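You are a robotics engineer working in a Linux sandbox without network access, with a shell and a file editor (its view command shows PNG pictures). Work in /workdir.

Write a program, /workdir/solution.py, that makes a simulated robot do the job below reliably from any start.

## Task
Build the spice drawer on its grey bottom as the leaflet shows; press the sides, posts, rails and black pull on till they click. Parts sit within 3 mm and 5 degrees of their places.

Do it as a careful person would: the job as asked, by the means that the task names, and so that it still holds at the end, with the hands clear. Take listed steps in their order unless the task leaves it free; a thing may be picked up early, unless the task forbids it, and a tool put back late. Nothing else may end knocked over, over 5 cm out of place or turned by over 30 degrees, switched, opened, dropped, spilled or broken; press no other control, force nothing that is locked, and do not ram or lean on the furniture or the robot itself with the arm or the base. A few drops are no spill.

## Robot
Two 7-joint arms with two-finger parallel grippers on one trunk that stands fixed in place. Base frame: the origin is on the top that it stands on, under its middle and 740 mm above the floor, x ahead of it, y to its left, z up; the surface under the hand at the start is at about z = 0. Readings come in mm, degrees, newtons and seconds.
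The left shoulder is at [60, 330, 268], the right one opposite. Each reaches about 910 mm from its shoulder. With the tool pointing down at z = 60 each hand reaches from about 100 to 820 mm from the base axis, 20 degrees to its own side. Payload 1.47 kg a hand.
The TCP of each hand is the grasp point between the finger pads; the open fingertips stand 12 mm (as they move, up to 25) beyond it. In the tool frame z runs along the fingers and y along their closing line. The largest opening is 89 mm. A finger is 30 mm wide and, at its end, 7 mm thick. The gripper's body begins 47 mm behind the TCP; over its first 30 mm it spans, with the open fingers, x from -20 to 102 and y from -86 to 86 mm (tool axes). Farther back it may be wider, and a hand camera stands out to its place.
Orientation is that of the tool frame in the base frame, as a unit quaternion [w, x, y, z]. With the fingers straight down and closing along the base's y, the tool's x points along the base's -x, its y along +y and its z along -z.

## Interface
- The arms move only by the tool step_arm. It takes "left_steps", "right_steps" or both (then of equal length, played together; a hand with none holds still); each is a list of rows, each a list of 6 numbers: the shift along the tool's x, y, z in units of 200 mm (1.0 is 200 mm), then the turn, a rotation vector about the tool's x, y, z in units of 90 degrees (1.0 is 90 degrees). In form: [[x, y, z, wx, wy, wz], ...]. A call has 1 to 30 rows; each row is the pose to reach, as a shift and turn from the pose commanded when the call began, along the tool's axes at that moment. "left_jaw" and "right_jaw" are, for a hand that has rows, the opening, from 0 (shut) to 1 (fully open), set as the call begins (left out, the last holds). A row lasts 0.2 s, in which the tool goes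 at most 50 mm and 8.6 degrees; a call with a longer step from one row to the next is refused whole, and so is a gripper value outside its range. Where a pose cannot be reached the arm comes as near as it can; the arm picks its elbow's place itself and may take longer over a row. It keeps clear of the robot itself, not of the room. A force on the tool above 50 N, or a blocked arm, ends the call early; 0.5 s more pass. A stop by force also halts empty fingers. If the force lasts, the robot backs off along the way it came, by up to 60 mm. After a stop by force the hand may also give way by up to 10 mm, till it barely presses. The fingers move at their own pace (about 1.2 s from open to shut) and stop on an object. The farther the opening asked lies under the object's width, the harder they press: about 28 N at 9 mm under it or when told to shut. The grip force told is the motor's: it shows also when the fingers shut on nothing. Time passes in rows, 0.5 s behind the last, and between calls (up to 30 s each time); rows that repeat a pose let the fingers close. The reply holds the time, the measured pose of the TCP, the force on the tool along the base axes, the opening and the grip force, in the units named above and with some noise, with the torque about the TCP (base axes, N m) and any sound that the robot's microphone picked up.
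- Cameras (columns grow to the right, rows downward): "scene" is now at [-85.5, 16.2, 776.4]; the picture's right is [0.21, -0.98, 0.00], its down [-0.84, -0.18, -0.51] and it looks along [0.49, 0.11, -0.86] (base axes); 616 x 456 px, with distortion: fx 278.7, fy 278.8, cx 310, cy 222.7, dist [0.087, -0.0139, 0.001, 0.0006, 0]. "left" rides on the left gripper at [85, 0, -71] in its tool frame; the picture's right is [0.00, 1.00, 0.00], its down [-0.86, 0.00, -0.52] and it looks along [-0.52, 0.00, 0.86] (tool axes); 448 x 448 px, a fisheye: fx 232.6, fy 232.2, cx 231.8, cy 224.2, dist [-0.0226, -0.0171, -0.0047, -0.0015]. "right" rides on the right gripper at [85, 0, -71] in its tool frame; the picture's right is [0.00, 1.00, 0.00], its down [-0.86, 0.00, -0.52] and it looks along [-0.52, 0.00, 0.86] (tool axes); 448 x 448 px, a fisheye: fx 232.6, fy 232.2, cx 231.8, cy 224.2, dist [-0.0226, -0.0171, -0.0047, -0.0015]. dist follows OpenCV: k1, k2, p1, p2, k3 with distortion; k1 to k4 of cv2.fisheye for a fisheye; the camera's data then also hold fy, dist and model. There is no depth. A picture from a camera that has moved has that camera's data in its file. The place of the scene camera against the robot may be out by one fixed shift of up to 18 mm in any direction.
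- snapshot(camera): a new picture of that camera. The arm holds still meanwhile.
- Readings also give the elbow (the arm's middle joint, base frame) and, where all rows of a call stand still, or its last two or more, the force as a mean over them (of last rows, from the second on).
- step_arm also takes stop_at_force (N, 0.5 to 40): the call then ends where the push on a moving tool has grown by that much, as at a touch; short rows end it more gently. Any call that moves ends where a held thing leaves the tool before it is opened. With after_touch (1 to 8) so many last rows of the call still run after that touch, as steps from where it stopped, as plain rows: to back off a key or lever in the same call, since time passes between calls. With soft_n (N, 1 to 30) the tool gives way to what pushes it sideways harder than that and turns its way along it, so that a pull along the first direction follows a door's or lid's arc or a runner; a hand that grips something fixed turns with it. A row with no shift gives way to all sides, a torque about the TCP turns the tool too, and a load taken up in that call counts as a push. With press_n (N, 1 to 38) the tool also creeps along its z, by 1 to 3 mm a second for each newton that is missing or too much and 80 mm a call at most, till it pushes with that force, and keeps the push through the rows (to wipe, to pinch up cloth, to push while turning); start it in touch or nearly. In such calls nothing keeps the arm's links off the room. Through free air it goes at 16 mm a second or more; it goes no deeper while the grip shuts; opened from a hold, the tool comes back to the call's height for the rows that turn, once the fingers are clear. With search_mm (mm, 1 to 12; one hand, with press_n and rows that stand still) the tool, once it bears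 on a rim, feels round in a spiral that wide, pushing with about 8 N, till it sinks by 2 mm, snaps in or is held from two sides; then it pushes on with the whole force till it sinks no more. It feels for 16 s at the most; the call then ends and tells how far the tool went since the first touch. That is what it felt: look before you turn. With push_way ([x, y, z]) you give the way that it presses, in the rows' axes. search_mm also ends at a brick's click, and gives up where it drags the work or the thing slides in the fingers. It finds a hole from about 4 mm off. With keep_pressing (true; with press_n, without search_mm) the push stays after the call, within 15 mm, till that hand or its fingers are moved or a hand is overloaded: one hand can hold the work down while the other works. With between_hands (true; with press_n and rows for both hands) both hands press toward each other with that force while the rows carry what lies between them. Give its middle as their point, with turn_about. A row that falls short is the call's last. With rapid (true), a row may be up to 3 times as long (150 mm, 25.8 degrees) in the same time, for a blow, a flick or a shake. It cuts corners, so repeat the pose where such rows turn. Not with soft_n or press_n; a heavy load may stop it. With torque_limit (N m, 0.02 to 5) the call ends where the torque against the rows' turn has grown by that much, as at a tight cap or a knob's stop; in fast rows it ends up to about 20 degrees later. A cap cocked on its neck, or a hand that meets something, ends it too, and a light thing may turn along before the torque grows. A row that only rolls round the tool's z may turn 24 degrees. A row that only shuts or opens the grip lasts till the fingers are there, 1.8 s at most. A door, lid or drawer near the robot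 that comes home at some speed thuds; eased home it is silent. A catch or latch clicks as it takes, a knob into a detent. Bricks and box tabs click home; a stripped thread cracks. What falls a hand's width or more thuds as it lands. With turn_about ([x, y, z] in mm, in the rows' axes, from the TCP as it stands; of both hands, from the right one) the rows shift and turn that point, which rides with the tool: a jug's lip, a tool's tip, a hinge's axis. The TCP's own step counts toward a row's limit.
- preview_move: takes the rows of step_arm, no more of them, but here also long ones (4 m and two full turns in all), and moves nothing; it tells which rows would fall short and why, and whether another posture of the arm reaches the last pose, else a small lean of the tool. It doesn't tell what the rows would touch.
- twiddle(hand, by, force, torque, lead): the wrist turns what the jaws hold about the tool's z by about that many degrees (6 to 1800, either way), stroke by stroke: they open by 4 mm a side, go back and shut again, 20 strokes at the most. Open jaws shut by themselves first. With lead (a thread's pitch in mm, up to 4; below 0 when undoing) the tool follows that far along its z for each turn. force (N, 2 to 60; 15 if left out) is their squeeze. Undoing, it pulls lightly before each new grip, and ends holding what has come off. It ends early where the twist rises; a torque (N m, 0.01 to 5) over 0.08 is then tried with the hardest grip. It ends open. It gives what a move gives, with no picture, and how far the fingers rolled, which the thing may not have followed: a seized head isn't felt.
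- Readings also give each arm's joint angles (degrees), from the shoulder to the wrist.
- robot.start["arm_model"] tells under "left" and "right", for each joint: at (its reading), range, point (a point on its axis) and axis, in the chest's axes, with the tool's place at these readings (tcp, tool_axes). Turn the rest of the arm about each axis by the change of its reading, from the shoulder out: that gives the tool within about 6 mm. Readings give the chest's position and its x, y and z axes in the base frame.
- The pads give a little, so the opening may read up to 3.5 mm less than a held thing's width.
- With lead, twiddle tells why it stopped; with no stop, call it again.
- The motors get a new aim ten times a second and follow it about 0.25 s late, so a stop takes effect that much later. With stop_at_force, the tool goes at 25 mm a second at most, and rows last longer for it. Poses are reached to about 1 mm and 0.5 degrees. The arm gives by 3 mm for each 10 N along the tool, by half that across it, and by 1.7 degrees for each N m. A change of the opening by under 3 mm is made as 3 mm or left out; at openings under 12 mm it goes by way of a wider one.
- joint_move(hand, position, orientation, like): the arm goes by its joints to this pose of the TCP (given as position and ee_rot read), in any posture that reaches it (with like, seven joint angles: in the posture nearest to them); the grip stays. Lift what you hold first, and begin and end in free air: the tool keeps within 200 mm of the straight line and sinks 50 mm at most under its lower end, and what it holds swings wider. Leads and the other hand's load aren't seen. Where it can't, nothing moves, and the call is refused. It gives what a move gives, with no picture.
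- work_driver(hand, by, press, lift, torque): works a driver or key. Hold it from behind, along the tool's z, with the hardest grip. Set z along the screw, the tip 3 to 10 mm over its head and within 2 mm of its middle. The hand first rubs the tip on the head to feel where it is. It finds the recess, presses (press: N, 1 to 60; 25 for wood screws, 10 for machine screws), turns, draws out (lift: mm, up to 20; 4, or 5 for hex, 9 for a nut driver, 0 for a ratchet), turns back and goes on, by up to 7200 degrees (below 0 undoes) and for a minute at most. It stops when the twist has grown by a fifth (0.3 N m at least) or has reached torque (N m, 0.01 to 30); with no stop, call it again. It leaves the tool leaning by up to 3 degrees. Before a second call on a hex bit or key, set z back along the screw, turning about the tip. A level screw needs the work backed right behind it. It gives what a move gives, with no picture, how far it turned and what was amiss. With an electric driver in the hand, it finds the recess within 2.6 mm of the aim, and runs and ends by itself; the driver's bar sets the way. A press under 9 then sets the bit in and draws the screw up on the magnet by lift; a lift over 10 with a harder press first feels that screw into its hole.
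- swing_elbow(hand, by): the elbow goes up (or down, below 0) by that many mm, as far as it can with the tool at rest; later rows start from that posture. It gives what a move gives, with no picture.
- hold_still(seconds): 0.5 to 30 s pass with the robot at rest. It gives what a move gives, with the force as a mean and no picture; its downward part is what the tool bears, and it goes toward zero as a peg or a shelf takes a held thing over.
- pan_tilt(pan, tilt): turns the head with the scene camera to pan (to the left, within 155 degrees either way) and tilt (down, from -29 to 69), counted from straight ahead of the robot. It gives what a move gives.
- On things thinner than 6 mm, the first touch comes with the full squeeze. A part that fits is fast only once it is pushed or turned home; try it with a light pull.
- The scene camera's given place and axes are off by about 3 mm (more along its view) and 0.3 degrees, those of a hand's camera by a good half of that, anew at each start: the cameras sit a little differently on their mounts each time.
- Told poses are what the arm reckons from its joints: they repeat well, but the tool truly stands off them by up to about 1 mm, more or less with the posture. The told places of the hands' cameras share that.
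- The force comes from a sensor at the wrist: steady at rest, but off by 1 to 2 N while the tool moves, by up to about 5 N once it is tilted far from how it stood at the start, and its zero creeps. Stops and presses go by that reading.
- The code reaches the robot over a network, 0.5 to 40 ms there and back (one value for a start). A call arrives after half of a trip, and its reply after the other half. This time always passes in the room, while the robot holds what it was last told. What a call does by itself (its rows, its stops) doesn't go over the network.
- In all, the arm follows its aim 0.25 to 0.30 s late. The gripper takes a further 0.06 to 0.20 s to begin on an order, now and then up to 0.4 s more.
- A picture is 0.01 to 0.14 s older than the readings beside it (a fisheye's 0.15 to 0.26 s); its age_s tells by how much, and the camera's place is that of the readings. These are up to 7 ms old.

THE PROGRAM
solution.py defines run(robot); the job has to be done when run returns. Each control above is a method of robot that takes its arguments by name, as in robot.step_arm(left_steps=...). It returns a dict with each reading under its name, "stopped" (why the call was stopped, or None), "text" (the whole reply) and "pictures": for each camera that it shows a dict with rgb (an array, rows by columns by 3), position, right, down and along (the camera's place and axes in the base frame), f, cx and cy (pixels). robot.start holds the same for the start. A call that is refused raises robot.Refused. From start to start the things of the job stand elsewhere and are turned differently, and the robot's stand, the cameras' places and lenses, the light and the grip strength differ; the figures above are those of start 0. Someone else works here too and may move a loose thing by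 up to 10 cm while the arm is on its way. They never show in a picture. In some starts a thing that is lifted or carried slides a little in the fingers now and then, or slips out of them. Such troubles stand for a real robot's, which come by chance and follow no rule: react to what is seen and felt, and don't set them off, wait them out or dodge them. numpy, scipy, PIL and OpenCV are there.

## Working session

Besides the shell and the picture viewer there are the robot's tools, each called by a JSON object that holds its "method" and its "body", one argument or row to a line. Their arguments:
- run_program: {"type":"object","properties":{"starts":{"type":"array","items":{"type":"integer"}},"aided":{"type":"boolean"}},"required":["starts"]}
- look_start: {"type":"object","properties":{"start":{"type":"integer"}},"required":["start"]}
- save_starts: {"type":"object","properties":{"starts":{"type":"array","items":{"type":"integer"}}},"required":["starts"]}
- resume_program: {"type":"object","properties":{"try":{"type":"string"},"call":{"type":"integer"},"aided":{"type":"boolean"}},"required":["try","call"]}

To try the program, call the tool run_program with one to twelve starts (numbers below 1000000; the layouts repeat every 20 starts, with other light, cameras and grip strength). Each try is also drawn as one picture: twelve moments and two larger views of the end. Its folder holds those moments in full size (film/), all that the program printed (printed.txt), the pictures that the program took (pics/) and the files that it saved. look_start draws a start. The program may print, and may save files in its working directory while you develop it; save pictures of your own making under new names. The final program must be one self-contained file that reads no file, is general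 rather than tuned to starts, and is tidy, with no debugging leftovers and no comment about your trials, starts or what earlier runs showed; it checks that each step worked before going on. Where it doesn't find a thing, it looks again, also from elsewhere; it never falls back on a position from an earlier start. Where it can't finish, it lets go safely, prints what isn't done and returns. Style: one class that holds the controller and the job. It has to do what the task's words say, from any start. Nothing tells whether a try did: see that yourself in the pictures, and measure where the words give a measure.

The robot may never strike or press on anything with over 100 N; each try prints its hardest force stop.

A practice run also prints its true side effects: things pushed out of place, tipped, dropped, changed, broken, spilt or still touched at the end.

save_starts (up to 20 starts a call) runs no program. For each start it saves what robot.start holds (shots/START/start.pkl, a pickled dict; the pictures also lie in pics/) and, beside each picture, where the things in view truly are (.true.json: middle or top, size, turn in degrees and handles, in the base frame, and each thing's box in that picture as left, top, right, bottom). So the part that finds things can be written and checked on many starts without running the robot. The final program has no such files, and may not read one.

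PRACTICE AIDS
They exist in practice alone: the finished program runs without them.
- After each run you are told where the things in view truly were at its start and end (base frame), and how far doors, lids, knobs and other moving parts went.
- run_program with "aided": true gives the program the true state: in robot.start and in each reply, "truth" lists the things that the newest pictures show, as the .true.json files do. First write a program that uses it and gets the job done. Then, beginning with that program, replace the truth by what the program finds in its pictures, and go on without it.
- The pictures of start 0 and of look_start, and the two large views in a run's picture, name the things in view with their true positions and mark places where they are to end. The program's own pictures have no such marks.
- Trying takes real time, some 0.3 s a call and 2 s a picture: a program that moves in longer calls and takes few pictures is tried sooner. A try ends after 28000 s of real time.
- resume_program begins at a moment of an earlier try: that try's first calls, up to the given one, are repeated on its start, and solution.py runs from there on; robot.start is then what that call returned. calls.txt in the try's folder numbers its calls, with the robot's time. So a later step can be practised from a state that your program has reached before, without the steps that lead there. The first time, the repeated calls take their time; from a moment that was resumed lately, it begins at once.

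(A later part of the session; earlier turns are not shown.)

```bash
cd /workdir && sed -n 720,1110p dev/sol.py
```

```text
        if norm(self.aim[other][:3, 3] - self.parking(other)[:3, 3]) > 30:
            paths[other] = self.way_home(other)
        if not self.play(paths, None if opening is None else {hand: opening}):
            if loaded and not self.gripping(hand):
                return
            self.park(other)
            self.unwind(hand, raised(over, 50))
            if not self.go(hand, T, hold=2):
                raise RuntimeError(f'the {hand} hand cannot get to its place')
        self.settle(hand)

    # Seeing

    def look(self, hand):
        picture = self.robot.snapshot(camera=hand)['pictures'][hand]
        eye = pose(*picture['position'])
        eye[:3, :3] = Rotation.from_matrix(np.transpose([picture[k] for k in ('right', 'down', 'along')])).as_matrix()
        image = cv2.GaussianBlur(np.float32(picture['rgb']), (0, 0), 0.6)
        return Record(hand=hand, image=image, told=eye, eye=eye @ self.mount[hand],
                      focal=np.array([picture['f'], picture['fy']]), centre=np.array([picture['cx'], picture['cy']]),
                      lens=np.r_[picture['dist'][::-1], 1], tool=self.tool(hand), fingers=self.fingers(hand))

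    def fingers(self, hand):
        """The hand's fingers, as a solid."""
        pad = self.reply[f'{hand}_width'] / 2
        boxes = [(-x, x, side * (pad + 0.3), side * y, z0, z1) for side in (1, -1)
                 for x, y, z0, z1 in ((17, pad + 10, -40, 26), (19, pad + 19, -47, 8), (21, 86, -60, -22))]
        return self.tool(hand), np.sort(np.reshape(boxes, (-1, 3, 2)))

    def solids(self, hand, but=None):
        """Where the parts are, as far as they can hide something."""
        def place(part):
            if part is self.held:
                return self.tool(hand) @ inv(part.grip)
            return self.drawer[hand] @ part.seat if part.done else part.place

        return [(place(part), part.shape.boxes) for part in self.parts if part is not but]

    def find_bottom(self):
        for hand, x, y in (('left', 330, 100), ('right', 330, -130), ('left', 330, 330), ('left', 440, 60), ('right', 330, -360)):
            self.travel(hand, pose(x, y, 270) @ DOWN, FULL_OPENING)
            view = self.look(hand)
            fits = [fit(view, BOTTOM.strokes, T, (5, 5, 0, 0, 0, 2), (8, 8, 4, 0.3, 0.3, 3), [])
                    for T in sweep(view, BOTTOM, pose(x + 20, y, BOTTOM_TOP), 240, range(-30, 31, 3), 3.0)]
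            best = max(fits, key=lambda f: f.score - clutter(view, f.pose), default=Record(score=0))
            if best.score > 0.68 and clutter(view, best.pose) < 0.45 and len(best.strokes) > 0.6 * len(BOTTOM.strokes):
                self.drawer = dict.fromkeys(SIGN, at_height(levelled(best.pose), BOTTOM_TOP))
                return
        raise RuntimeError('the grey bottom is not to be seen')

    def calibrate(self, hand):
        """Finds how the camera sits on the hand, by looking at the bottom from two heights and both ways round.

        The arms do not quite agree on where things are, so each keeps its own place of the drawer.
        """
        drawer = self.drawer[hand]
        self.travel(hand, drawer @ pose(z=200) @ DOWN, FULL_OPENING)
        views = [self.look(hand)]
        low = drawer @ pose(z=120) @ DOWN
        for yaw in (-90, 90):
            self.go(hand, low, turned(low, yaw), hold=2)
            views.append(self.look(hand))
        self.go(hand, low)
        for reach in (7, 0):
            span = reach, reach, reach / 2, 0, 0, 0
            fits = [fit(view, BOTTOM.strokes, drawer, span, (5, 5, 4, 0.3, 0.3, 1), []) for view in views]
            self.sightings[hand] = [(view, f, drawer, False) for view, f in zip(views, fits) if f.score > 0.5]
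            if len(self.sightings[hand]) < len(views):
                raise RuntimeError(f'the {hand} camera does not make out the bottom')
            drawer = drawer @ self.solve_mount(hand)
        self.kit[hand] = self.drawer[hand] = drawer

    def solve_mount(self, hand):
        """Sets the camera's mount to what explains its sightings best; returns the bottom's shift that goes with it."""
        def misses(x):
            errors = [x[:6] * [0.3, 0.3, 0.3, 8, 8, 8], x[9:]]
            for view, f, T, in_hand in self.sightings[hand]:
                T = T @ (pose(x[9], 0, x[10]) if in_hand else pose(x[6], x[7], yaw=x[8]))
                uv = project(view, moved(T, f.strokes[:, 3]), view.told @ pose(*x[:6]))
                errors.append(((uv - f.seen) * f.normal).sum(1) * np.sqrt(f.trust))
            return np.concatenate(errors)

        x = least_squares(misses, np.zeros(11), loss='soft_l1').x
        self.mount[hand] = pose(*x[:6])
        for view, *_ in self.sightings[hand]:
            view.eye = view.told @ self.mount[hand]
        return pose(x[6], x[7], yaw=x[8])

    def built(self, names=('',)):
        """The edges of the bottom and of the parts that are in, as far as their names match."""
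        pieces = [('bottom', BOTTOM.strokes)] + [(p.name, moved(p.seat, p.shape.strokes)) for p in self.parts if p.done]
        return np.concatenate([strokes for name, strokes in pieces if any(n in name for n in names)])

    def see_drawer(self, view, part):
        """Measures the drawer anew, and most closely the parts that the given one goes into."""
        solids = self.solids(view.hand)
        whole = fit(view, self.built(), self.drawer[view.hand], (3, 3, 0, 0, 0, 0.6), (2, 2, 0.6, 0.05, 0.05, 0.4), solids)
        if whole.score < 0.5:
            return None
        self.drawer[view.hand] = at_height(levelled(whole.pose), BOTTOM_TOP)
        close = fit(view, self.built(part.guides), whole.pose, [0] * 6, (0.4, 0.4, 0.1, 0, 0, 0.08), solids)
        return levelled((close if close.score > 0.5 else whole).pose @ part.seat)

    def calibrate_on(self, part):
        """A part between the pads shows where they are in the picture, which the bottom alone cannot."""
        view = self.look(part.hand)
        T = view.tool @ inv(part.grip)
        f = fit(view, part.shape.strokes, T, (2, 1.5, 0, 0, 0, 0), (1.5, 0.7, 0.3, 0, 0.1, 0.2), [(T, part.shape.boxes)])
        if f.score > 0.6:
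            self.sightings[view.hand].append((view, f, T, True))
            self.solve_mount(view.hand)

    def locate(self, part):
        """Looks for a part in its rack, from a second side if need be; tells whether it is there."""
        fits, spin = [], part.shape is not POST
        for x, z, yaw in ((0 if spin else -60, 70, 8), (-25, 95, -12)):
            self.travel(part.hand, turned(pose(x, 0, z) @ part.home @ part.grip, yaw), part.width + 16)
            view = self.look(part.hand)
            fits.append(fit(view, part.shape.strokes, part.home, (5, 3, 0, 0, 0, spin), (3, 2, 0.5, 0, 0, spin),
                            self.solids(part.hand, part) + [(part.home, part.shape.boxes)]))
            if fits[-1].score > 0.6:
                break
        best = max(fits, key=lambda f: f.score)
        if best.score > 0.45:
            part.home = part.place = levelled(best.pose)
        return best.score > 0.45

    # Handling

    def seat(self, part):
        return self.drawer[part.hand] @ part.seat

    def choose_grip(self, part):
        """The tool's pose on the part: upright, or leaning where the arm would else be cramped."""
        grips = [pose(part.grasp[0], 0, part.grasp[1] + 0.26 * abs(lean), pitch=lean) @ DOWN for lean in (0, 8, -8, 15, -15, 22)]
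        return min(grips, key=lambda G: cramp(part.hand, np.array([part.home, self.seat(part)]) @ G).max())

    def grip(self, part):
        """Brings the open fingers over the part in its rack and shuts them; tells whether they have got it.

        If that pulls the hand sideways, the rack is not quite where it seemed, and the hand gives way.
        """
        hand, T = part.hand, part.home @ part.grip
        if self.go(hand, T, step=5, stop_at_force=8):
            self.tare(hand)
            self.set_jaw(hand, 0)
        if not self.holding(part):
            self.set_jaw(hand, part.width + 16)
            self.go(hand, raised(T, 40))
            return False
        slip = (self.tool(hand) - T)[:3, 3] @ part.home[:3, :3]
        self.held, part.grip = part, pose(slip[0], 0, slip[2]) @ part.grip
        if norm(self.load(hand)[:2]) > 3:
            part.home = part.home @ pose(y=slip[1])
            self.go(hand, part.home @ part.grip)
        return True

    def pick(self, part):
        """Takes the part out of its rack."""
        hand = part.hand
        self.straighten(hand)
        part.grip = self.choose_grip(part)
        if not self.locate(part):
            return False
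        self.go(hand, raised(part.home @ part.grip, 27))
        if not self.grip(part):
            return False
        self.go(hand, raised(self.aim[hand], 16), step=8)
        if len(self.sightings[hand]) == 3 and self.holding(part):
            self.calibrate_on(part)
        return True

    def holding(self, part):
        return (2 if part.shape is POST else part.width - 2.5) < self.reply[f'{part.hand}_width'] < part.width + 2.5

    def safe_height(self, part):
        """The height at which the hand carries the part well clear of everything."""
        tops = [p.place[2, 3] for p in self.parts if p.done]
        return max(tops + [BOTTOM_TOP + 56]) + 35 - part.shape.boxes[:, 2].min() + part.grip[2, 3]

    def present(self, part, height):
        """Carries the part over its seat at that height and looks; returns the seat, or None if the part has slipped out."""
        hand = part.hand
        aside = 20 if min(part.seat[:2, 3]) < -100 else -20
        for shift, rise, yaw in ((aside, 26, 6), (-aside / 2, 45, -8), (aside, 80, 12)):
            rise += part.gates[0].height + 8 * (part.shape is FRONT)
            self.travel(hand, turned(raised(self.seat(part) @ pose(y=shift) @ part.grip, rise), yaw), height=height)
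            height = 0
            if not self.holding(part):
                return None
            seat = self.see_drawer(self.look(hand), part)
            if seat is not None:
                return seat
        raise RuntimeError('the drawer is not to be made out')

    def feel(self, part, seat, gate, ends):
        """Puts the two ends of the part's leading edge at these offsets from the gate; returns the forces on them."""
        hand = part.hand
        _, yaw, rise = np.degrees((ends[1] - ends[0]) / (2 * gate.half))
        edge = seat @ pose(*ends.mean(0) + (0, 0, gate.height + gate.edge), pitch=-rise, yaw=yaw)
        self.go(hand, edge @ pose(z=-gate.edge) @ part.grip)
        load = self.load(hand)
        torque = (1000 * load[3:] + np.cross(self.aim[hand][:3, 3] - edge[:3, 3], load[:3])) @ edge[:3, :3]
        return load[:3] @ edge[:3, :3] / 2 + np.outer((-1, 1), (0, torque[2], -torque[1])) / (2 * gate.half)

    def note_bearing(self, part, seat, gate, x):
        """The part bears on the gate's rim at x. If it seems to be elsewhere, it has turned or slid in the pads."""
        point = moved(inv(seat) @ self.tool(part.hand) @ inv(part.grip), np.array([x, 0, gate.edge]))
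        lever = x - part.grip[0, 3]
        share = (gate.height + gate.edge - point[2]) / (lever ** 2 + 50 ** 2)
        part.grip = part.grip @ pose(z=PAD_MIDDLE + share * 50 ** 2, pitch=-math.degrees(share * lever)) @ pose(z=-PAD_MIDDLE)

    def lower(self, part, seat, gate, ends, lead, creep=0):
        """Takes the lead ends 5 mm into the gate, rubbing them about on its rim for as long as they bear.

        The part gives way to what guides it. With each rub it also creeps endwise, till it meets a wall.
        """
        give = np.array([0.25, 0.2 + gate.half / 300, 0.15 + gate.half / 200])
        start, rubs, step = ends.mean(0), iter(gate.rubs), 2.2
        ends[lead, 1:] = start[1], -1.1
        while True:
            forces = self.feel(part, seat, gate, ends)
            _, across, up = forces[lead].sum(0)
            ends[:, 0] += give[0] * forces[:, 0].sum()
            ends[:, 1] += give[1] * (forces[:, 1] - forces[:, 1].clip(-0.25, 0.25))
            if up > max(0.7 / give[2], abs(across)):
                rub = next(rubs, None)
                if rub is None:
                    return False
                self.note_bearing(part, seat, gate, np.clip(forces[lead, 2] @ ENDS[lead] / up, -1, 1) * gate.half)
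                ends[:, 0] = start[0] + rub[0] if rub[0] else np.clip(ends[:, 0] + creep, -9, 9)
                ends[lead, 1:], step = (start[1] + rub[1], -1.1), 1.1
            elif ends[lead[0], 2] > -4.5:
                ends[lead, 2] -= step
            else:
                return True

    def feel_through(self, part, seat, gate, first):
        """Works the part past a gate; returns the seat as it was felt, or None if the way in was not found.

        Between two walls, the first end goes in short of its wall and is then slid toward it to make room for the other.
        """
        outward = ENDS[first]
        ends = np.array([[-outward * gate.short, 0, 6.0]] * 2)
        if not self.lower(part, seat, gate, ends, [first] if gate.short else [0, 1]):
            return None
        if gate.short:
            ends[:, 0] = outward * 0.1
            if not self.lower(part, seat, gate, ends, [1 - first], outward * 0.45):
                return None
            ends[:, 0] -= np.clip(ends[:, 0], *sorted((0, outward * 0.5)))
        return seat @ pose(*ends.mean(0)[:2], yaw=math.degrees(ENDS @ ends[:, 1] / (2 * gate.half)))

    def peck(self, part, seat, gate):
        """Presses the part down here and there till its chamfers find their way in; returns the seat as it was felt."""
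        hand, height = part.hand, 0
        for rub in gate.rubs:
            T = seat @ pose(*rub, gate.height) @ part.grip
            over = raised(T, 1.5 + np.clip(height, 0, 3))
            self.go(hand, at_height(self.aim[hand], max(over[2, 3], self.aim[hand][2, 3])), over)
            if norm(self.load(hand)[:3]) > 4 or not self.holding(part):
                break
            height = self.press(hand, T, 10, reach=0.75 * gate.height)
            if height < -min(0.62 * gate.height, 6.5):
                return pose(*(self.tool(hand) - seat @ part.grip)[:2, 3]) @ seat
        return None

    def sound(self, part, rim, droops=False):
        """Lowers the part step by step to just over a rim. If it has slid down in the pads, it touches early.

        A part that is held off its middle droops at its far end as it slides.
        """
        hand, T = part.hand, rim @ part.grip
        self.go(hand, raised(T, 21))
        self.go(hand, hold=1)
        self.settle(hand)
        self.tare(hand)
        for height in np.linspace(18, 3, 7):
            self.go(hand, raised(T, height))
            force = self.load(hand)[2]
            if force > 0.9:
                slid = self.tool(hand)[2, 3] - T[2, 3] + 0.2 * force
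                droop = 0.3 * slid * droops
                part.grip = raised(part.grip, slid - 2.5 * droop) @ pose(pitch=-droop)
                self.go(hand, raised(T, slid + 4), raised(rim @ part.grip, 4), hold=1)
                break
        self.settle(hand)
        self.tare(hand)

    def insert(self, part, seat, first):
        """Brings the part down to just over its seat; returns the seat as it was felt, or None if it does not go.

        A part that is deep in its slots and lands a little early has slid in the pads.
        """
        rim = pose(-3 * max(1, part.gates[0].short) * ENDS[first], 2.5 * (part.shape is FRONT), part.gates[0].height)
        self.sound(part, seat @ rim, droops=part.shape is WALNUT and first == 1)
        if part.clicks:
            return self.peck(part, seat, part.gates[0])
        for gate, below in zip(part.gates, [g.height for g in part.gates[1:]] + [0]):
            seat = self.feel_through(part, seat, gate, first) if self.holding(part) else None
            if seat is None:
                return None
            if not self.go(part.hand, raised(seat @ part.grip, below + 2.5), step=5, stop_at_force=7):
                early = (self.tool(part.hand) - seat @ part.grip)[2, 3]
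                if early > 12:
                    return None
                part.grip = raised(part.grip, early)
        return seat

    def press(self, hand, T, limit, reach=16, slant=SLANTS[0], listen=False):
        """Presses down at T, harder and harder; returns the height over T that the tool got to, and ends pressing lightly.

        It stops at the force limit, at the reach, when the grip slips, or, if it listens, at a snap.
        The arm gives outward as it presses, so it is aimed inward by as much.
        """
        inward = SHOULDER[hand] - T[:2, 3]
        inward = inward * 0.19 / norm(inward) + slant / 6.7
        trim, force, depth, since = np.zeros(2), 0.0, -0.5, len(self.heard)
        while force < limit - 1 and (depth < reach or force > 3) and depth < reach + limit / 1.9 + 4:
            more = min(4 + force, 7, limit - force)
            depth += more / 1.9
            if not self.go(hand, pose(*inward * (force + more * min(1, 0.3 + force / 3)) + trim, -depth) @ T, step=1.9):
                break
            load = self.load(hand)
            slipping = force > 12 and load[2] < force + 0.2 * more - 0.5
            trim, force = trim + 0.08 * (load[:2] + slant * load[2]), max(load[2], 0.0)
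            if slipping or listen and self.heard[since:][-1:] == ['snap']:
                break
        height = self.tool(hand)[2, 3]
        if force > 5:
            self.go(hand, pose(*inward * 4 + trim / 2) @ at_height(T, height - 2), step=4)
        return height - T[2, 3]

    def reseat(self, part):
        """Grips a side whose pegs have jumped onto the rims of their holes, between two dividers, and rubs them in again."""
        hand = part.hand
        part.home, part.grasp = raised(part.place, 6), (28, 4)
        part.grip = self.choose_grip(part)
        self.travel(hand, raised(part.home @ part.grip, 27), part.width + 16)
        if self.grip(part):
            for rub in RINGS:
                T = part.place @ pose(*rub, 6) @ part.grip
                self.go(hand, raised(T, 1), hold=1)
                if self.press(hand, T, 10, reach=5) < -3.5:
                    break
            self.let_go(part, part.place)

    def push_home(self, part, force, aside=0):
        """Presses a part on with the shut fingertips, which take more force than the grip does; tells whether it snapped.

        For as long as it springs open again, it is pressed at other spots and slants.
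        """
        hand, since = part.hand, len(self.heard)
        lean = pose(*-part.grip[:3, 3]) @ part.grip
        tips = pose(z=FINGERTIPS + 15 * abs(lean[2, 0]) + 5) @ lean
        covered = any(p.done and p.shape is RAIL and part.name in p.guides for p in self.parts)
        spots = [x for x in part.clicks if x > 120 or not covered]
        for x, slant in itertools.islice(zip(itertools.cycle(spots), itertools.cycle(SLANTS)), 8):
            T = part.place @ pose(x + 2 * aside, 7 * (part.shape is PULL) + aside) @ tips
            near, latest = norm((self.aim[hand] - T)[:2, 3]) < 10, len(self.heard)
            self.travel(hand, raised(T, 4), 0, height=0 if near else BOTTOM_TOP + 135)
            self.tare(hand)
            height = self.press(hand, T, force, slant=slant, listen=True)
            self.go(hand, raised(T, 6), hold=2)
            if height > -1 and part.done and 'bottom' in part.guides:
                self.reseat(part)
                break
            if self.heard[latest:][-1:] != ['pop'] or part.shape is RAIL or part.shape is PULL:
                break
        return 'snap' in self.heard[since:]

    def fasten(self):
        """Presses on again whatever has sprung open as the work went on; tells whether all joints are closed.

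        The sides spring open most easily and are tried first. Each round presses harder and takes in more parts.
        """
        fastened = [part for part in self.parts if part.done and part.clicks]
        railed = [part.hand for part in fastened if part.shape is RAIL]
        sides = [part for part in fastened if 'bottom' in part.guides]
        posts = [part for part in fastened if part.shape is POST and part.hand not in railed]
        tops = [part for part in fastened if part.shape is RAIL or part.shape is PULL]
        rounds = (sides, 14), (posts, 18), (sides, 20), (tops, 45), (sides, 14), (posts, 35), (sides, 32), (sides, 20)
        for parts, force in rounds:
            for part in parts:
                if self.joints() < len(fastened):
                    self.push_home(part, force)
        return self.joints() >= len(fastened)

    def check(self, part):
        """Looks whether the part sits where it belongs."""
        for rise, yaw in ((75, 8), (110, -10)):
```

```bash
cd /workdir && sed -n 1110,1480p dev/sol.py
```

```text
        for rise, yaw in ((75, 8), (110, -10)):
            self.travel(part.hand, turned(raised(self.seat(part) @ part.grip, rise), yaw), part.width + 14, height=0)
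            view = self.look(part.hand)
            seat = self.see_drawer(view, part)
            if seat is not None:
                f = fit(view, part.shape.strokes, seat, (2, 2, 0, 0, 0, 0), (1.5, 1.5, 1, 0, 0.5, 0.4), self.solids(part.hand))
                if f.score > 0.5 and norm(f.pose[:3, 3] - seat[:3, 3]) < 3:
                    return True
        return False

    def put_back(self, part):
        """Stands the held part in its rack again and lets go. A rail rests more safely across the dividers' empty racks."""
        hand, rim = part.hand, min(12, part.gates[0].height)
        if part.shape is RAIL:
            part.home = self.drawer[hand] @ RAIL_REST[hand]
        self.travel(hand, raised(part.home @ part.grip, rim + 50), height=self.safe_height(part) + 25)
        self.sound(part, part.home @ pose(0, 3.5, rim))
        self.peck(part, part.home, Gate(rim))
        self.go(hand, raised(part.home @ part.grip, -4), step=3, stop_at_force=6)
        self.let_go(part, part.home)

    def let_go(self, part, place):
        self.set_jaw(part.hand, part.width + 14)
        self.held, part.place = None, place
        self.go(part.hand, raised(self.aim[part.hand], 40))

    def withdraw(self, hand, height):
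        """Lifts a part out again, rocking it where it sticks lest the frame come along; tells whether it came freely."""
        start = self.aim[hand]
        for rock in (0, 4, -4, 8, -8, 12, -12):
            self.go(hand, at_height(start, self.aim[hand][2, 3]) @ pose(pitch=rock))
            if self.go(hand, at_height(self.aim[hand], height), step=2.5, stop_at_force=5):
                return rock == 0
        raise RuntimeError('a part is stuck half way in')

    def bring_in(self, part, first):
        """Takes the held part to its seat, presses it down and lets go; tells whether it got there."""
        hand = part.hand
        for first, height in ((first, self.safe_height(part)), (1 - first, 0)):
            seen = self.present(part, height) if self.holding(part) else None
            if seen is None:
                return False
            seat = self.insert(part, seen, first)
            if seat is not None:
                self.go(hand, raised(seat @ part.grip, 1.5))
                self.press(hand, raised(seat @ part.grip, 0.5), 18 if part.clicks else 5, listen='bottom' in part.guides)
                self.let_go(part, seat)
                return True
            jammed = self.reply['stopped']
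            if not self.withdraw(hand, (seen @ part.grip)[2, 3] + part.gates[0].height + 24) or jammed:
                break
        return False

    # Getting back a part that has slipped out

    def orbit(self, hand, spot, relief):
        """Views from four sides of what lies under a spot; the hand stays over the kit and clear of the shoulders."""
        drawer, views = self.drawer[hand], []
        xy = moved(drawer, moved(inv(drawer), spot).clip((-180, -450, 0), (90, 450, 999)))[:2]
        for shoulder in SHOULDER.values():
            xy = shoulder + (xy - shoulder) * max(1, 240 / norm(xy - shoulder))
        with contextlib.suppress(RuntimeError, self.robot.Refused):
            self.travel(hand, pose(*xy, max(spot[2], 55 - clearance(relief, np.array([[*xy, 0]]), 40))) @ DOWN, 0)
            T = self.aim[hand]
            for yaw in (105, 35, -35, -105):
                if self.go(hand, T @ pose(yaw=yaw), hold=2):
                    views.append(self.look(hand))
            self.go(hand, T)
        return views

    def hunt(self, part, case):
        """Looks about for a part, and again from close by wherever it seems to lie; returns its pose and the relief.

        A find has to show more clearly the farther it is from the hand and from where the part was last held,
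        and the more often its place has been tried in vain, and less so as the hunt goes on.
        """
        hand, form, drawer = part.hand, part.shape, self.drawer[part.hand]
        self.rise(hand, 200)
        solids = [(drawer, KIT), (np.eye(4), TRUNK)] + self.solids(hand, part)
        places, views, spots, finds = [part.home, self.seat(part)], [], [], []
        relief = survey(solids, [(T @ form.core, form.half[None, :, None] * ENDS) for T in places], drawer, case.tried)
        starts = [case.next] * int(norm(case.next - case.last) > 40) + [case.last]
        around = case.last + [(-110, 0), (130, 0), (0, 160 * SIGN[hand]), (0, -160 * SIGN[hand])]
        for xy in (*starts, part.home[:2, 3] + (60, 60 * SIGN[hand]), drawer[:2, 3], *around):
            spots.append(np.r_[xy, 200])
            for closer in range(4):
                for view in self.orbit(hand, spots[-1], relief):
                    mark_edges(view, solids, [(drawer, LEAFLET), (np.eye(4), TRUNK)])
                    views = views[-15:] + [view]
                if not views:
                    break
                found = search_near(form, views, relief, search_about(form, views, relief, spots) + places, case.heading)
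                middle = (found.pose @ form.core)[:3, 3]
                if closer and norm(middle[:2] - spots[-1][:2]) < 30:
                    found = search_near(form, views[-4 if form is POST else -8:], relief, [found.pose], case.heading)
                    doubt = norm(middle[:2] - starts, axis=1).min() / 3000 + 0.02 * vain_tries(form, relief, found.pose)
                    finds.append((found.share - doubt, found.pose))
                    share, place = max(finds, key=lambda find: find[0])
                    if share > 0.47 - 0.035 * len(finds):
                        return place, relief
                    break
                floor = middle[2] - clearance(relief, middle[None], 40)
                spots.append(np.r_[middle[:2], max(100, max(floor, middle[2]) + 2 * form.half[1:].max() + 50)])
        raise RuntimeError(f'the {part.name} is not to be found')

    def drag(self, hand, plan):
        """Drags a part along with the shut fingertips pressed on it."""
        self.travel(hand, raised(plan.pose, 30), 0)
        if not self.go(hand, raised(plan.pose, -8), step=5, stop_at_force=4):
            self.go(hand, raised(self.aim[hand], -4))
            self.go(hand, pose(*plan.shift) @ self.aim[hand], step=5, stop_at_force=20)
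        self.go(hand, raised(self.aim[hand], 40))

    def snatch(self, part, grasp, case):
        """Makes the grasp and lifts the part; tells whether the hand has got it, and nothing else.

        Fingers that shut on nothing count much against the place.
        """
        def got_it(slant):
            most = 1.2 if part.shape is POST else 4 + 25 * slant
            return self.gripping(hand) and -7 < self.reply[f'{hand}_width'] - grasp.width < most

        hand, T, above = part.hand, grasp.pose, raised(grasp.before, 40)
        self.travel(hand, above, grasp.opening)
        self.go(hand, grasp.before, T, step=5, stop_at_force=5)
        short = -(inv(T) @ self.tool(hand))[2, 3]
        part.grip = grasp.grip @ pose(z=-short)
        if short < grasp.depth - 1:
            self.set_jaw(hand, 0)
            if got_it(grasp.slant):
                T = self.aim[hand]
                if self.go(hand, raised(T, 60), step=5, stop_at_force=20) and got_it(grasp.slant / 4):
                    return True
                self.go(hand, T, step=5, stop_at_force=8)
            elif not self.gripping(hand):
                case.tried += case.tried[-1:] * 2
            self.set_jaw(hand, grasp.opening)
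        self.go(hand, self.aim[hand] @ pose(z=min(0, short - grasp.depth - 4)), above)
        return False

    def hang(self, part, station, lean):
        """Holds the part on end at the station, for the other hand to take from above; tells whether that has got it."""
        hand, other, form = part.hand, OTHER[part.hand], part.shape
        self.travel(hand, pose(380, 60 * SIGN[hand], 330) @ DOWN, height=330)
        if not self.gripping(hand):
            return False
        self.swing(hand, station @ pose(pitch=-lean), STATION_POSTURE)
        core = self.tool(hand) @ inv(part.grip) @ form.core
        top = core[:3, 3] + core[:3, 0] * np.sign(core[2, 0]) * form.half[0]
        yaw = 0 if form is POST else (SIGN[hand] * math.degrees(math.atan2(core[1, 2], core[0, 2])) + 45) % 180 - 45
        fingers = moved(self.tool(hand), np.array([-18, 0, FINGERTIPS]))
        T = pose(*top[:2], max(top[2] + 3, fingers[2] + FINGERTIPS), yaw=SIGN[hand] * yaw) @ DOWN
        self.set_jaw(other, part.width + 40)
        self.unwind(other, raised(T, 50))
        if self.go(other, T, step=5, stop_at_force=6):
            self.set_jaw(other, 0)
        if not self.gripping(other):
            self.set_jaw(other, part.width + 40)
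            self.go(other, raised(T, 50))
            self.unwind(other, self.parking(other))
            return False
        part.grip = inv(self.tool(hand) @ inv(part.grip)) @ self.tool(other)
        self.set_jaw(hand, FULL_OPENING)
        self.go(hand, self.aim[hand] @ pose(z=-90), station @ pose(-20, 0, -110))
        return self.gripping(other)

    def take_over(self, part, station):
        """Looks at the hanging part from all sides, has it turned top first and takes it in the usual grip."""
        hand, other, form = part.hand, OTHER[part.hand], part.shape
        hung = pose(*station[:3, 3] + (0, 0, form.half[0])) @ DOWN
        views = []
        self.go(other, turned(hung, 45 * SIGN[hand]))
        for yaw in (-70, 15, 100, 185):
            self.go(other, turned(hung, yaw * SIGN[hand]), hold=2)
            view, (tool, fingers) = self.look(hand), self.fingers(other)
            view.eye, view.fingers = inv(tool) @ view.eye, (inv(tool) @ view.tool, view.fingers[1])
            mark_edges(view, [(np.eye(4), fingers)])
            views.append(view)
        guess = inv(part.grip)
        found = search_near(form, views, None, [guess] * 3, guess[:3, 0], (5, 3, 1.5, 1))
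        if found.share < 0.4 or not self.gripping(other):
            return False
        part.grip = self.choose_grip(part) @ pose(yaw=180 * (found.pose[2, 0] < 0))
        T = station @ inv(pinched(form, found.pose) @ part.grip)
        self.go(other, turned(hung, 45 * SIGN[hand]))
        self.go(other, T, hold=2)
        self.go(hand, station @ pose(z=-45), jaws={hand: part.width + 24})
        if self.go(hand, station, step=5, stop_at_force=6):
            self.set_jaw(hand, 0)
        if not self.holding(part):
            self.set_jaw(hand, FULL_OPENING)
            self.go(hand, self.aim[hand] @ pose(z=-45), station @ pose(-20, 0, -110))
            return False
        self.set_jaw(other, part.width + 24)
        self.go(other, T @ pose(z=-50))
        self.unwind(other, self.parking(other))
        return True

    def rerack(self, part, lean):
        """Stands a part that is held anyhow in its rack, by way of the other hand.

        That hand keeps a post, which hangs upright in it, and stands it in a hole that both hands reach.
        The front needs no second hand if it is held by its top edge, where it would be too heavy to hold out sideways.
        """
        hand, other = part.hand, OTHER[part.hand]
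        station = pose(380, 0, 300, pitch=90, yaw=-90 * SIGN[hand])
        if part.shape is FRONT and part.grip[2, 2] < -0.9:
            self.rise(hand, 300)
        elif not self.hang(part, station, lean):
            return False
        elif part.shape is POST:
            self.unwind(hand, self.parking(hand))
            part.hand, part.home = other, self.drawer[other] @ SPARE_HOLE
            part.grip = pose(z=norm((inv(POST.core) @ part.grip)[:3, 3]) - POST.half[0]) @ DOWN
        elif any(self.gripping(other) and self.take_over(part, station) for _ in range(3)):
            self.unwind(hand, pose(380, 60 * SIGN[hand], 330) @ DOWN)
        else:
            return False
        self.unwind(part.hand, at_height(part.home @ part.grip, 300))
        self.held = part
        try:
            self.put_back(part)
            self.rise(part.hand, 250)
            self.unwind(part.hand, pose(*part.home[:2, 3], 250) @ DOWN)
        finally:
            part.hand = hand
        return True

    def lay_down(self, hand):
        """Lowers what the hand holds onto the racks that both hands reach and lets go."""
        drawer = self.drawer[hand]
        T = drawer @ pose(0, -math.copysign(260, drawer[1, 3]), 290) @ DOWN
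        self.park(OTHER[hand])
        self.rise(hand, 280)
        self.unwind(hand, T)
        self.go(hand, at_height(T, 30), step=5, stop_at_force=4)
        self.set_jaw(hand, self.reply[f'{hand}_width'] + 25)
        self.go(hand, T)

    def fetch(self, part, place, relief, case, askew):
        """One try at bringing a part from that place to its rack; tells whether it got there.

        If it lies too close to other things to be gripped well, it is only dragged or lifted into the open.
        If it is merely askew in its rack, it is lifted and set down again.
        """
        grasp = plan_grasp(part, place, relief, case.missed)
        if grasp.cost + 5 * len(case.missed) > 20:
            detour = plan_drag(part, place, relief)
            if detour.cost + 5 + 4 * (case.drags - len(case.missed)) < grasp.cost:
                case.drags += 1
                self.drag(part.hand, detour)
                return False
        case.missed.append(grasp.pose)
        if grasp.cost > 50 or not self.snatch(part, grasp, case):
            return False
        case.last, case.missed, case.tried, case.drags = None, [], [], 0
        if not askew or part.grip[2, 2] > -0.9:
            return grasp.handy and self.rerack(part, grasp.lean)
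        self.held = part
        self.put_back(part)
        return True

    def retrieve(self, part, suspect):
        """Looks for a part and works at it till it stands in its rack; tells if it is on its seat instead.

        One that is nearly in its rack is taken to be the right way round, unless it is suspect. The case keeps where
        the part was last held, where to look next, which way it points, and what was tried in vain.
        """
        hand, form = part.hand, part.shape
        case = Record(last=None, next=None, heading=(self.tool(hand) @ inv(part.grip))[:3, 0], missed=[], tried=[], drags=0)
        self.drawer = dict(self.kit)
        for _ in range(14):
            self.held = None
            if case.last is None:
                case.last = case.next = self.tool(hand)[:2, 3]
            for holder in filter(self.gripping, SIGN):
                self.lay_down(holder)
                case.last = case.next = self.tool(holder)[:2, 3]
            place, relief = self.hunt(part, case)
            middle = (place @ form.core)[:3, 3]
            standing = form is POST and abs(place[2, 2]) > 0.95
            if standing:
                place = pose(*middle + (0, 0, POST.half[0]))
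            to_seat, to_rack = (min((figures(inv(goal) @ T) for T in lookalikes(form, place)), key=lambda q: norm(q[3:]))
                                for goal in (self.seat(part), part.home))
            if np.all(np.abs(to_seat) < (3, 3, 3, 6, 2, 2)):
                part.place = self.seat(part)
                return True
            if standing or not suspect and np.all(np.abs(to_rack) < (25, 3, 3, 8, 1.5, 2)):
                part.home = part.place = place if standing else part.home @ pose(to_rack[0])
                return False
            askew = not suspect and form is not RAIL and np.all(np.abs(to_rack) < (30, 12, 18, 20, 12, 12))
            if askew:
                place = part.home @ pose(*to_rack)
            case.next, case.heading = middle[:2], place[:3, 0]
            case.tried.append(middle)
            with contextlib.suppress(RuntimeError, self.robot.Refused):
                if self.fetch(part, place, relief, case, askew):
                    suspect = False
                    if form is POST:
                        return False
        raise RuntimeError(f'the {part.name} cannot be picked up')

    # The job

    def confirm(self, part, since):
        """Tells whether a part that was let go on its seat is in, and presses it home if it has yet to snap."""
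        if part.clicks:
            return 'snap' in self.heard[since:] or any(self.push_home(part, 45, aside) for aside in (0, 2, -2, 4, -4))
        return self.check(part)

    def fit_part(self, part):
        """Gets one part in. After each try that fails, the part is gripped afresh from its rack.

        One that keeps coming back is suspected of being the wrong way round.
        """
        returns = 0
        for attempt in range(7):
            since = len(self.heard)
            if self.pick(part) and self.bring_in(part, 1 - attempt % 2) and self.confirm(part, since):
                break
            racked = self.held is part and self.holding(part)
            if racked:
                self.put_back(part)
                returns += 1
            seated = not (racked and part.shape is POST) and self.retrieve(part, suspect=racked and returns % 3 == 2)
            if seated and (not part.clicks or self.confirm(part, since)):
                break
            self.fasten()
        else:
            raise RuntimeError(f'the {part.name} does not go in')
        part.done = True

    def build(self):
        for hand in SIGN:
            self.unwind(hand, self.parking(hand))
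        self.find_bottom()
        for hand in ('right', 'left'):
            self.calibrate(hand)
        for part in self.parts:
            part.home = part.place = self.drawer[part.hand] @ part.rack
        for part in self.parts:
            self.fit_part(part)
            if part.name in ('right side', 'post 4', 'pull'):
                self.fasten()
        if self.joints() < sum(bool(part.clicks) for part in self.parts):
            raise RuntimeError('a joint does not stay closed')

    def give_up(self, trouble):
        """Says what is not done, and lets go of a held part: into its rack if it can, else onto the kit."""
        missing = ', '.join(part.name for part in self.parts if not part.done)
        print(f'The drawer is not finished: {trouble}. Parts that are not in: {missing or "none"}.')
        with contextlib.suppress(RuntimeError, self.robot.Refused):
            if self.held and self.holding(self.held):
                self.put_back(self.held)
        for hand in filter(self.gripping, SIGN):
            with contextlib.suppress(RuntimeError, self.robot.Refused):
                self.lay_down(hand)

    def run(self):
        try:
            self.build()
            print('The drawer is built.')
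        except (RuntimeError, self.robot.Refused) as trouble:
            self.give_up(trouble)
        self.play({hand: self.way_home(hand) for hand in SIGN})


def run(robot):
    DrawerBuilder(robot).run()
```

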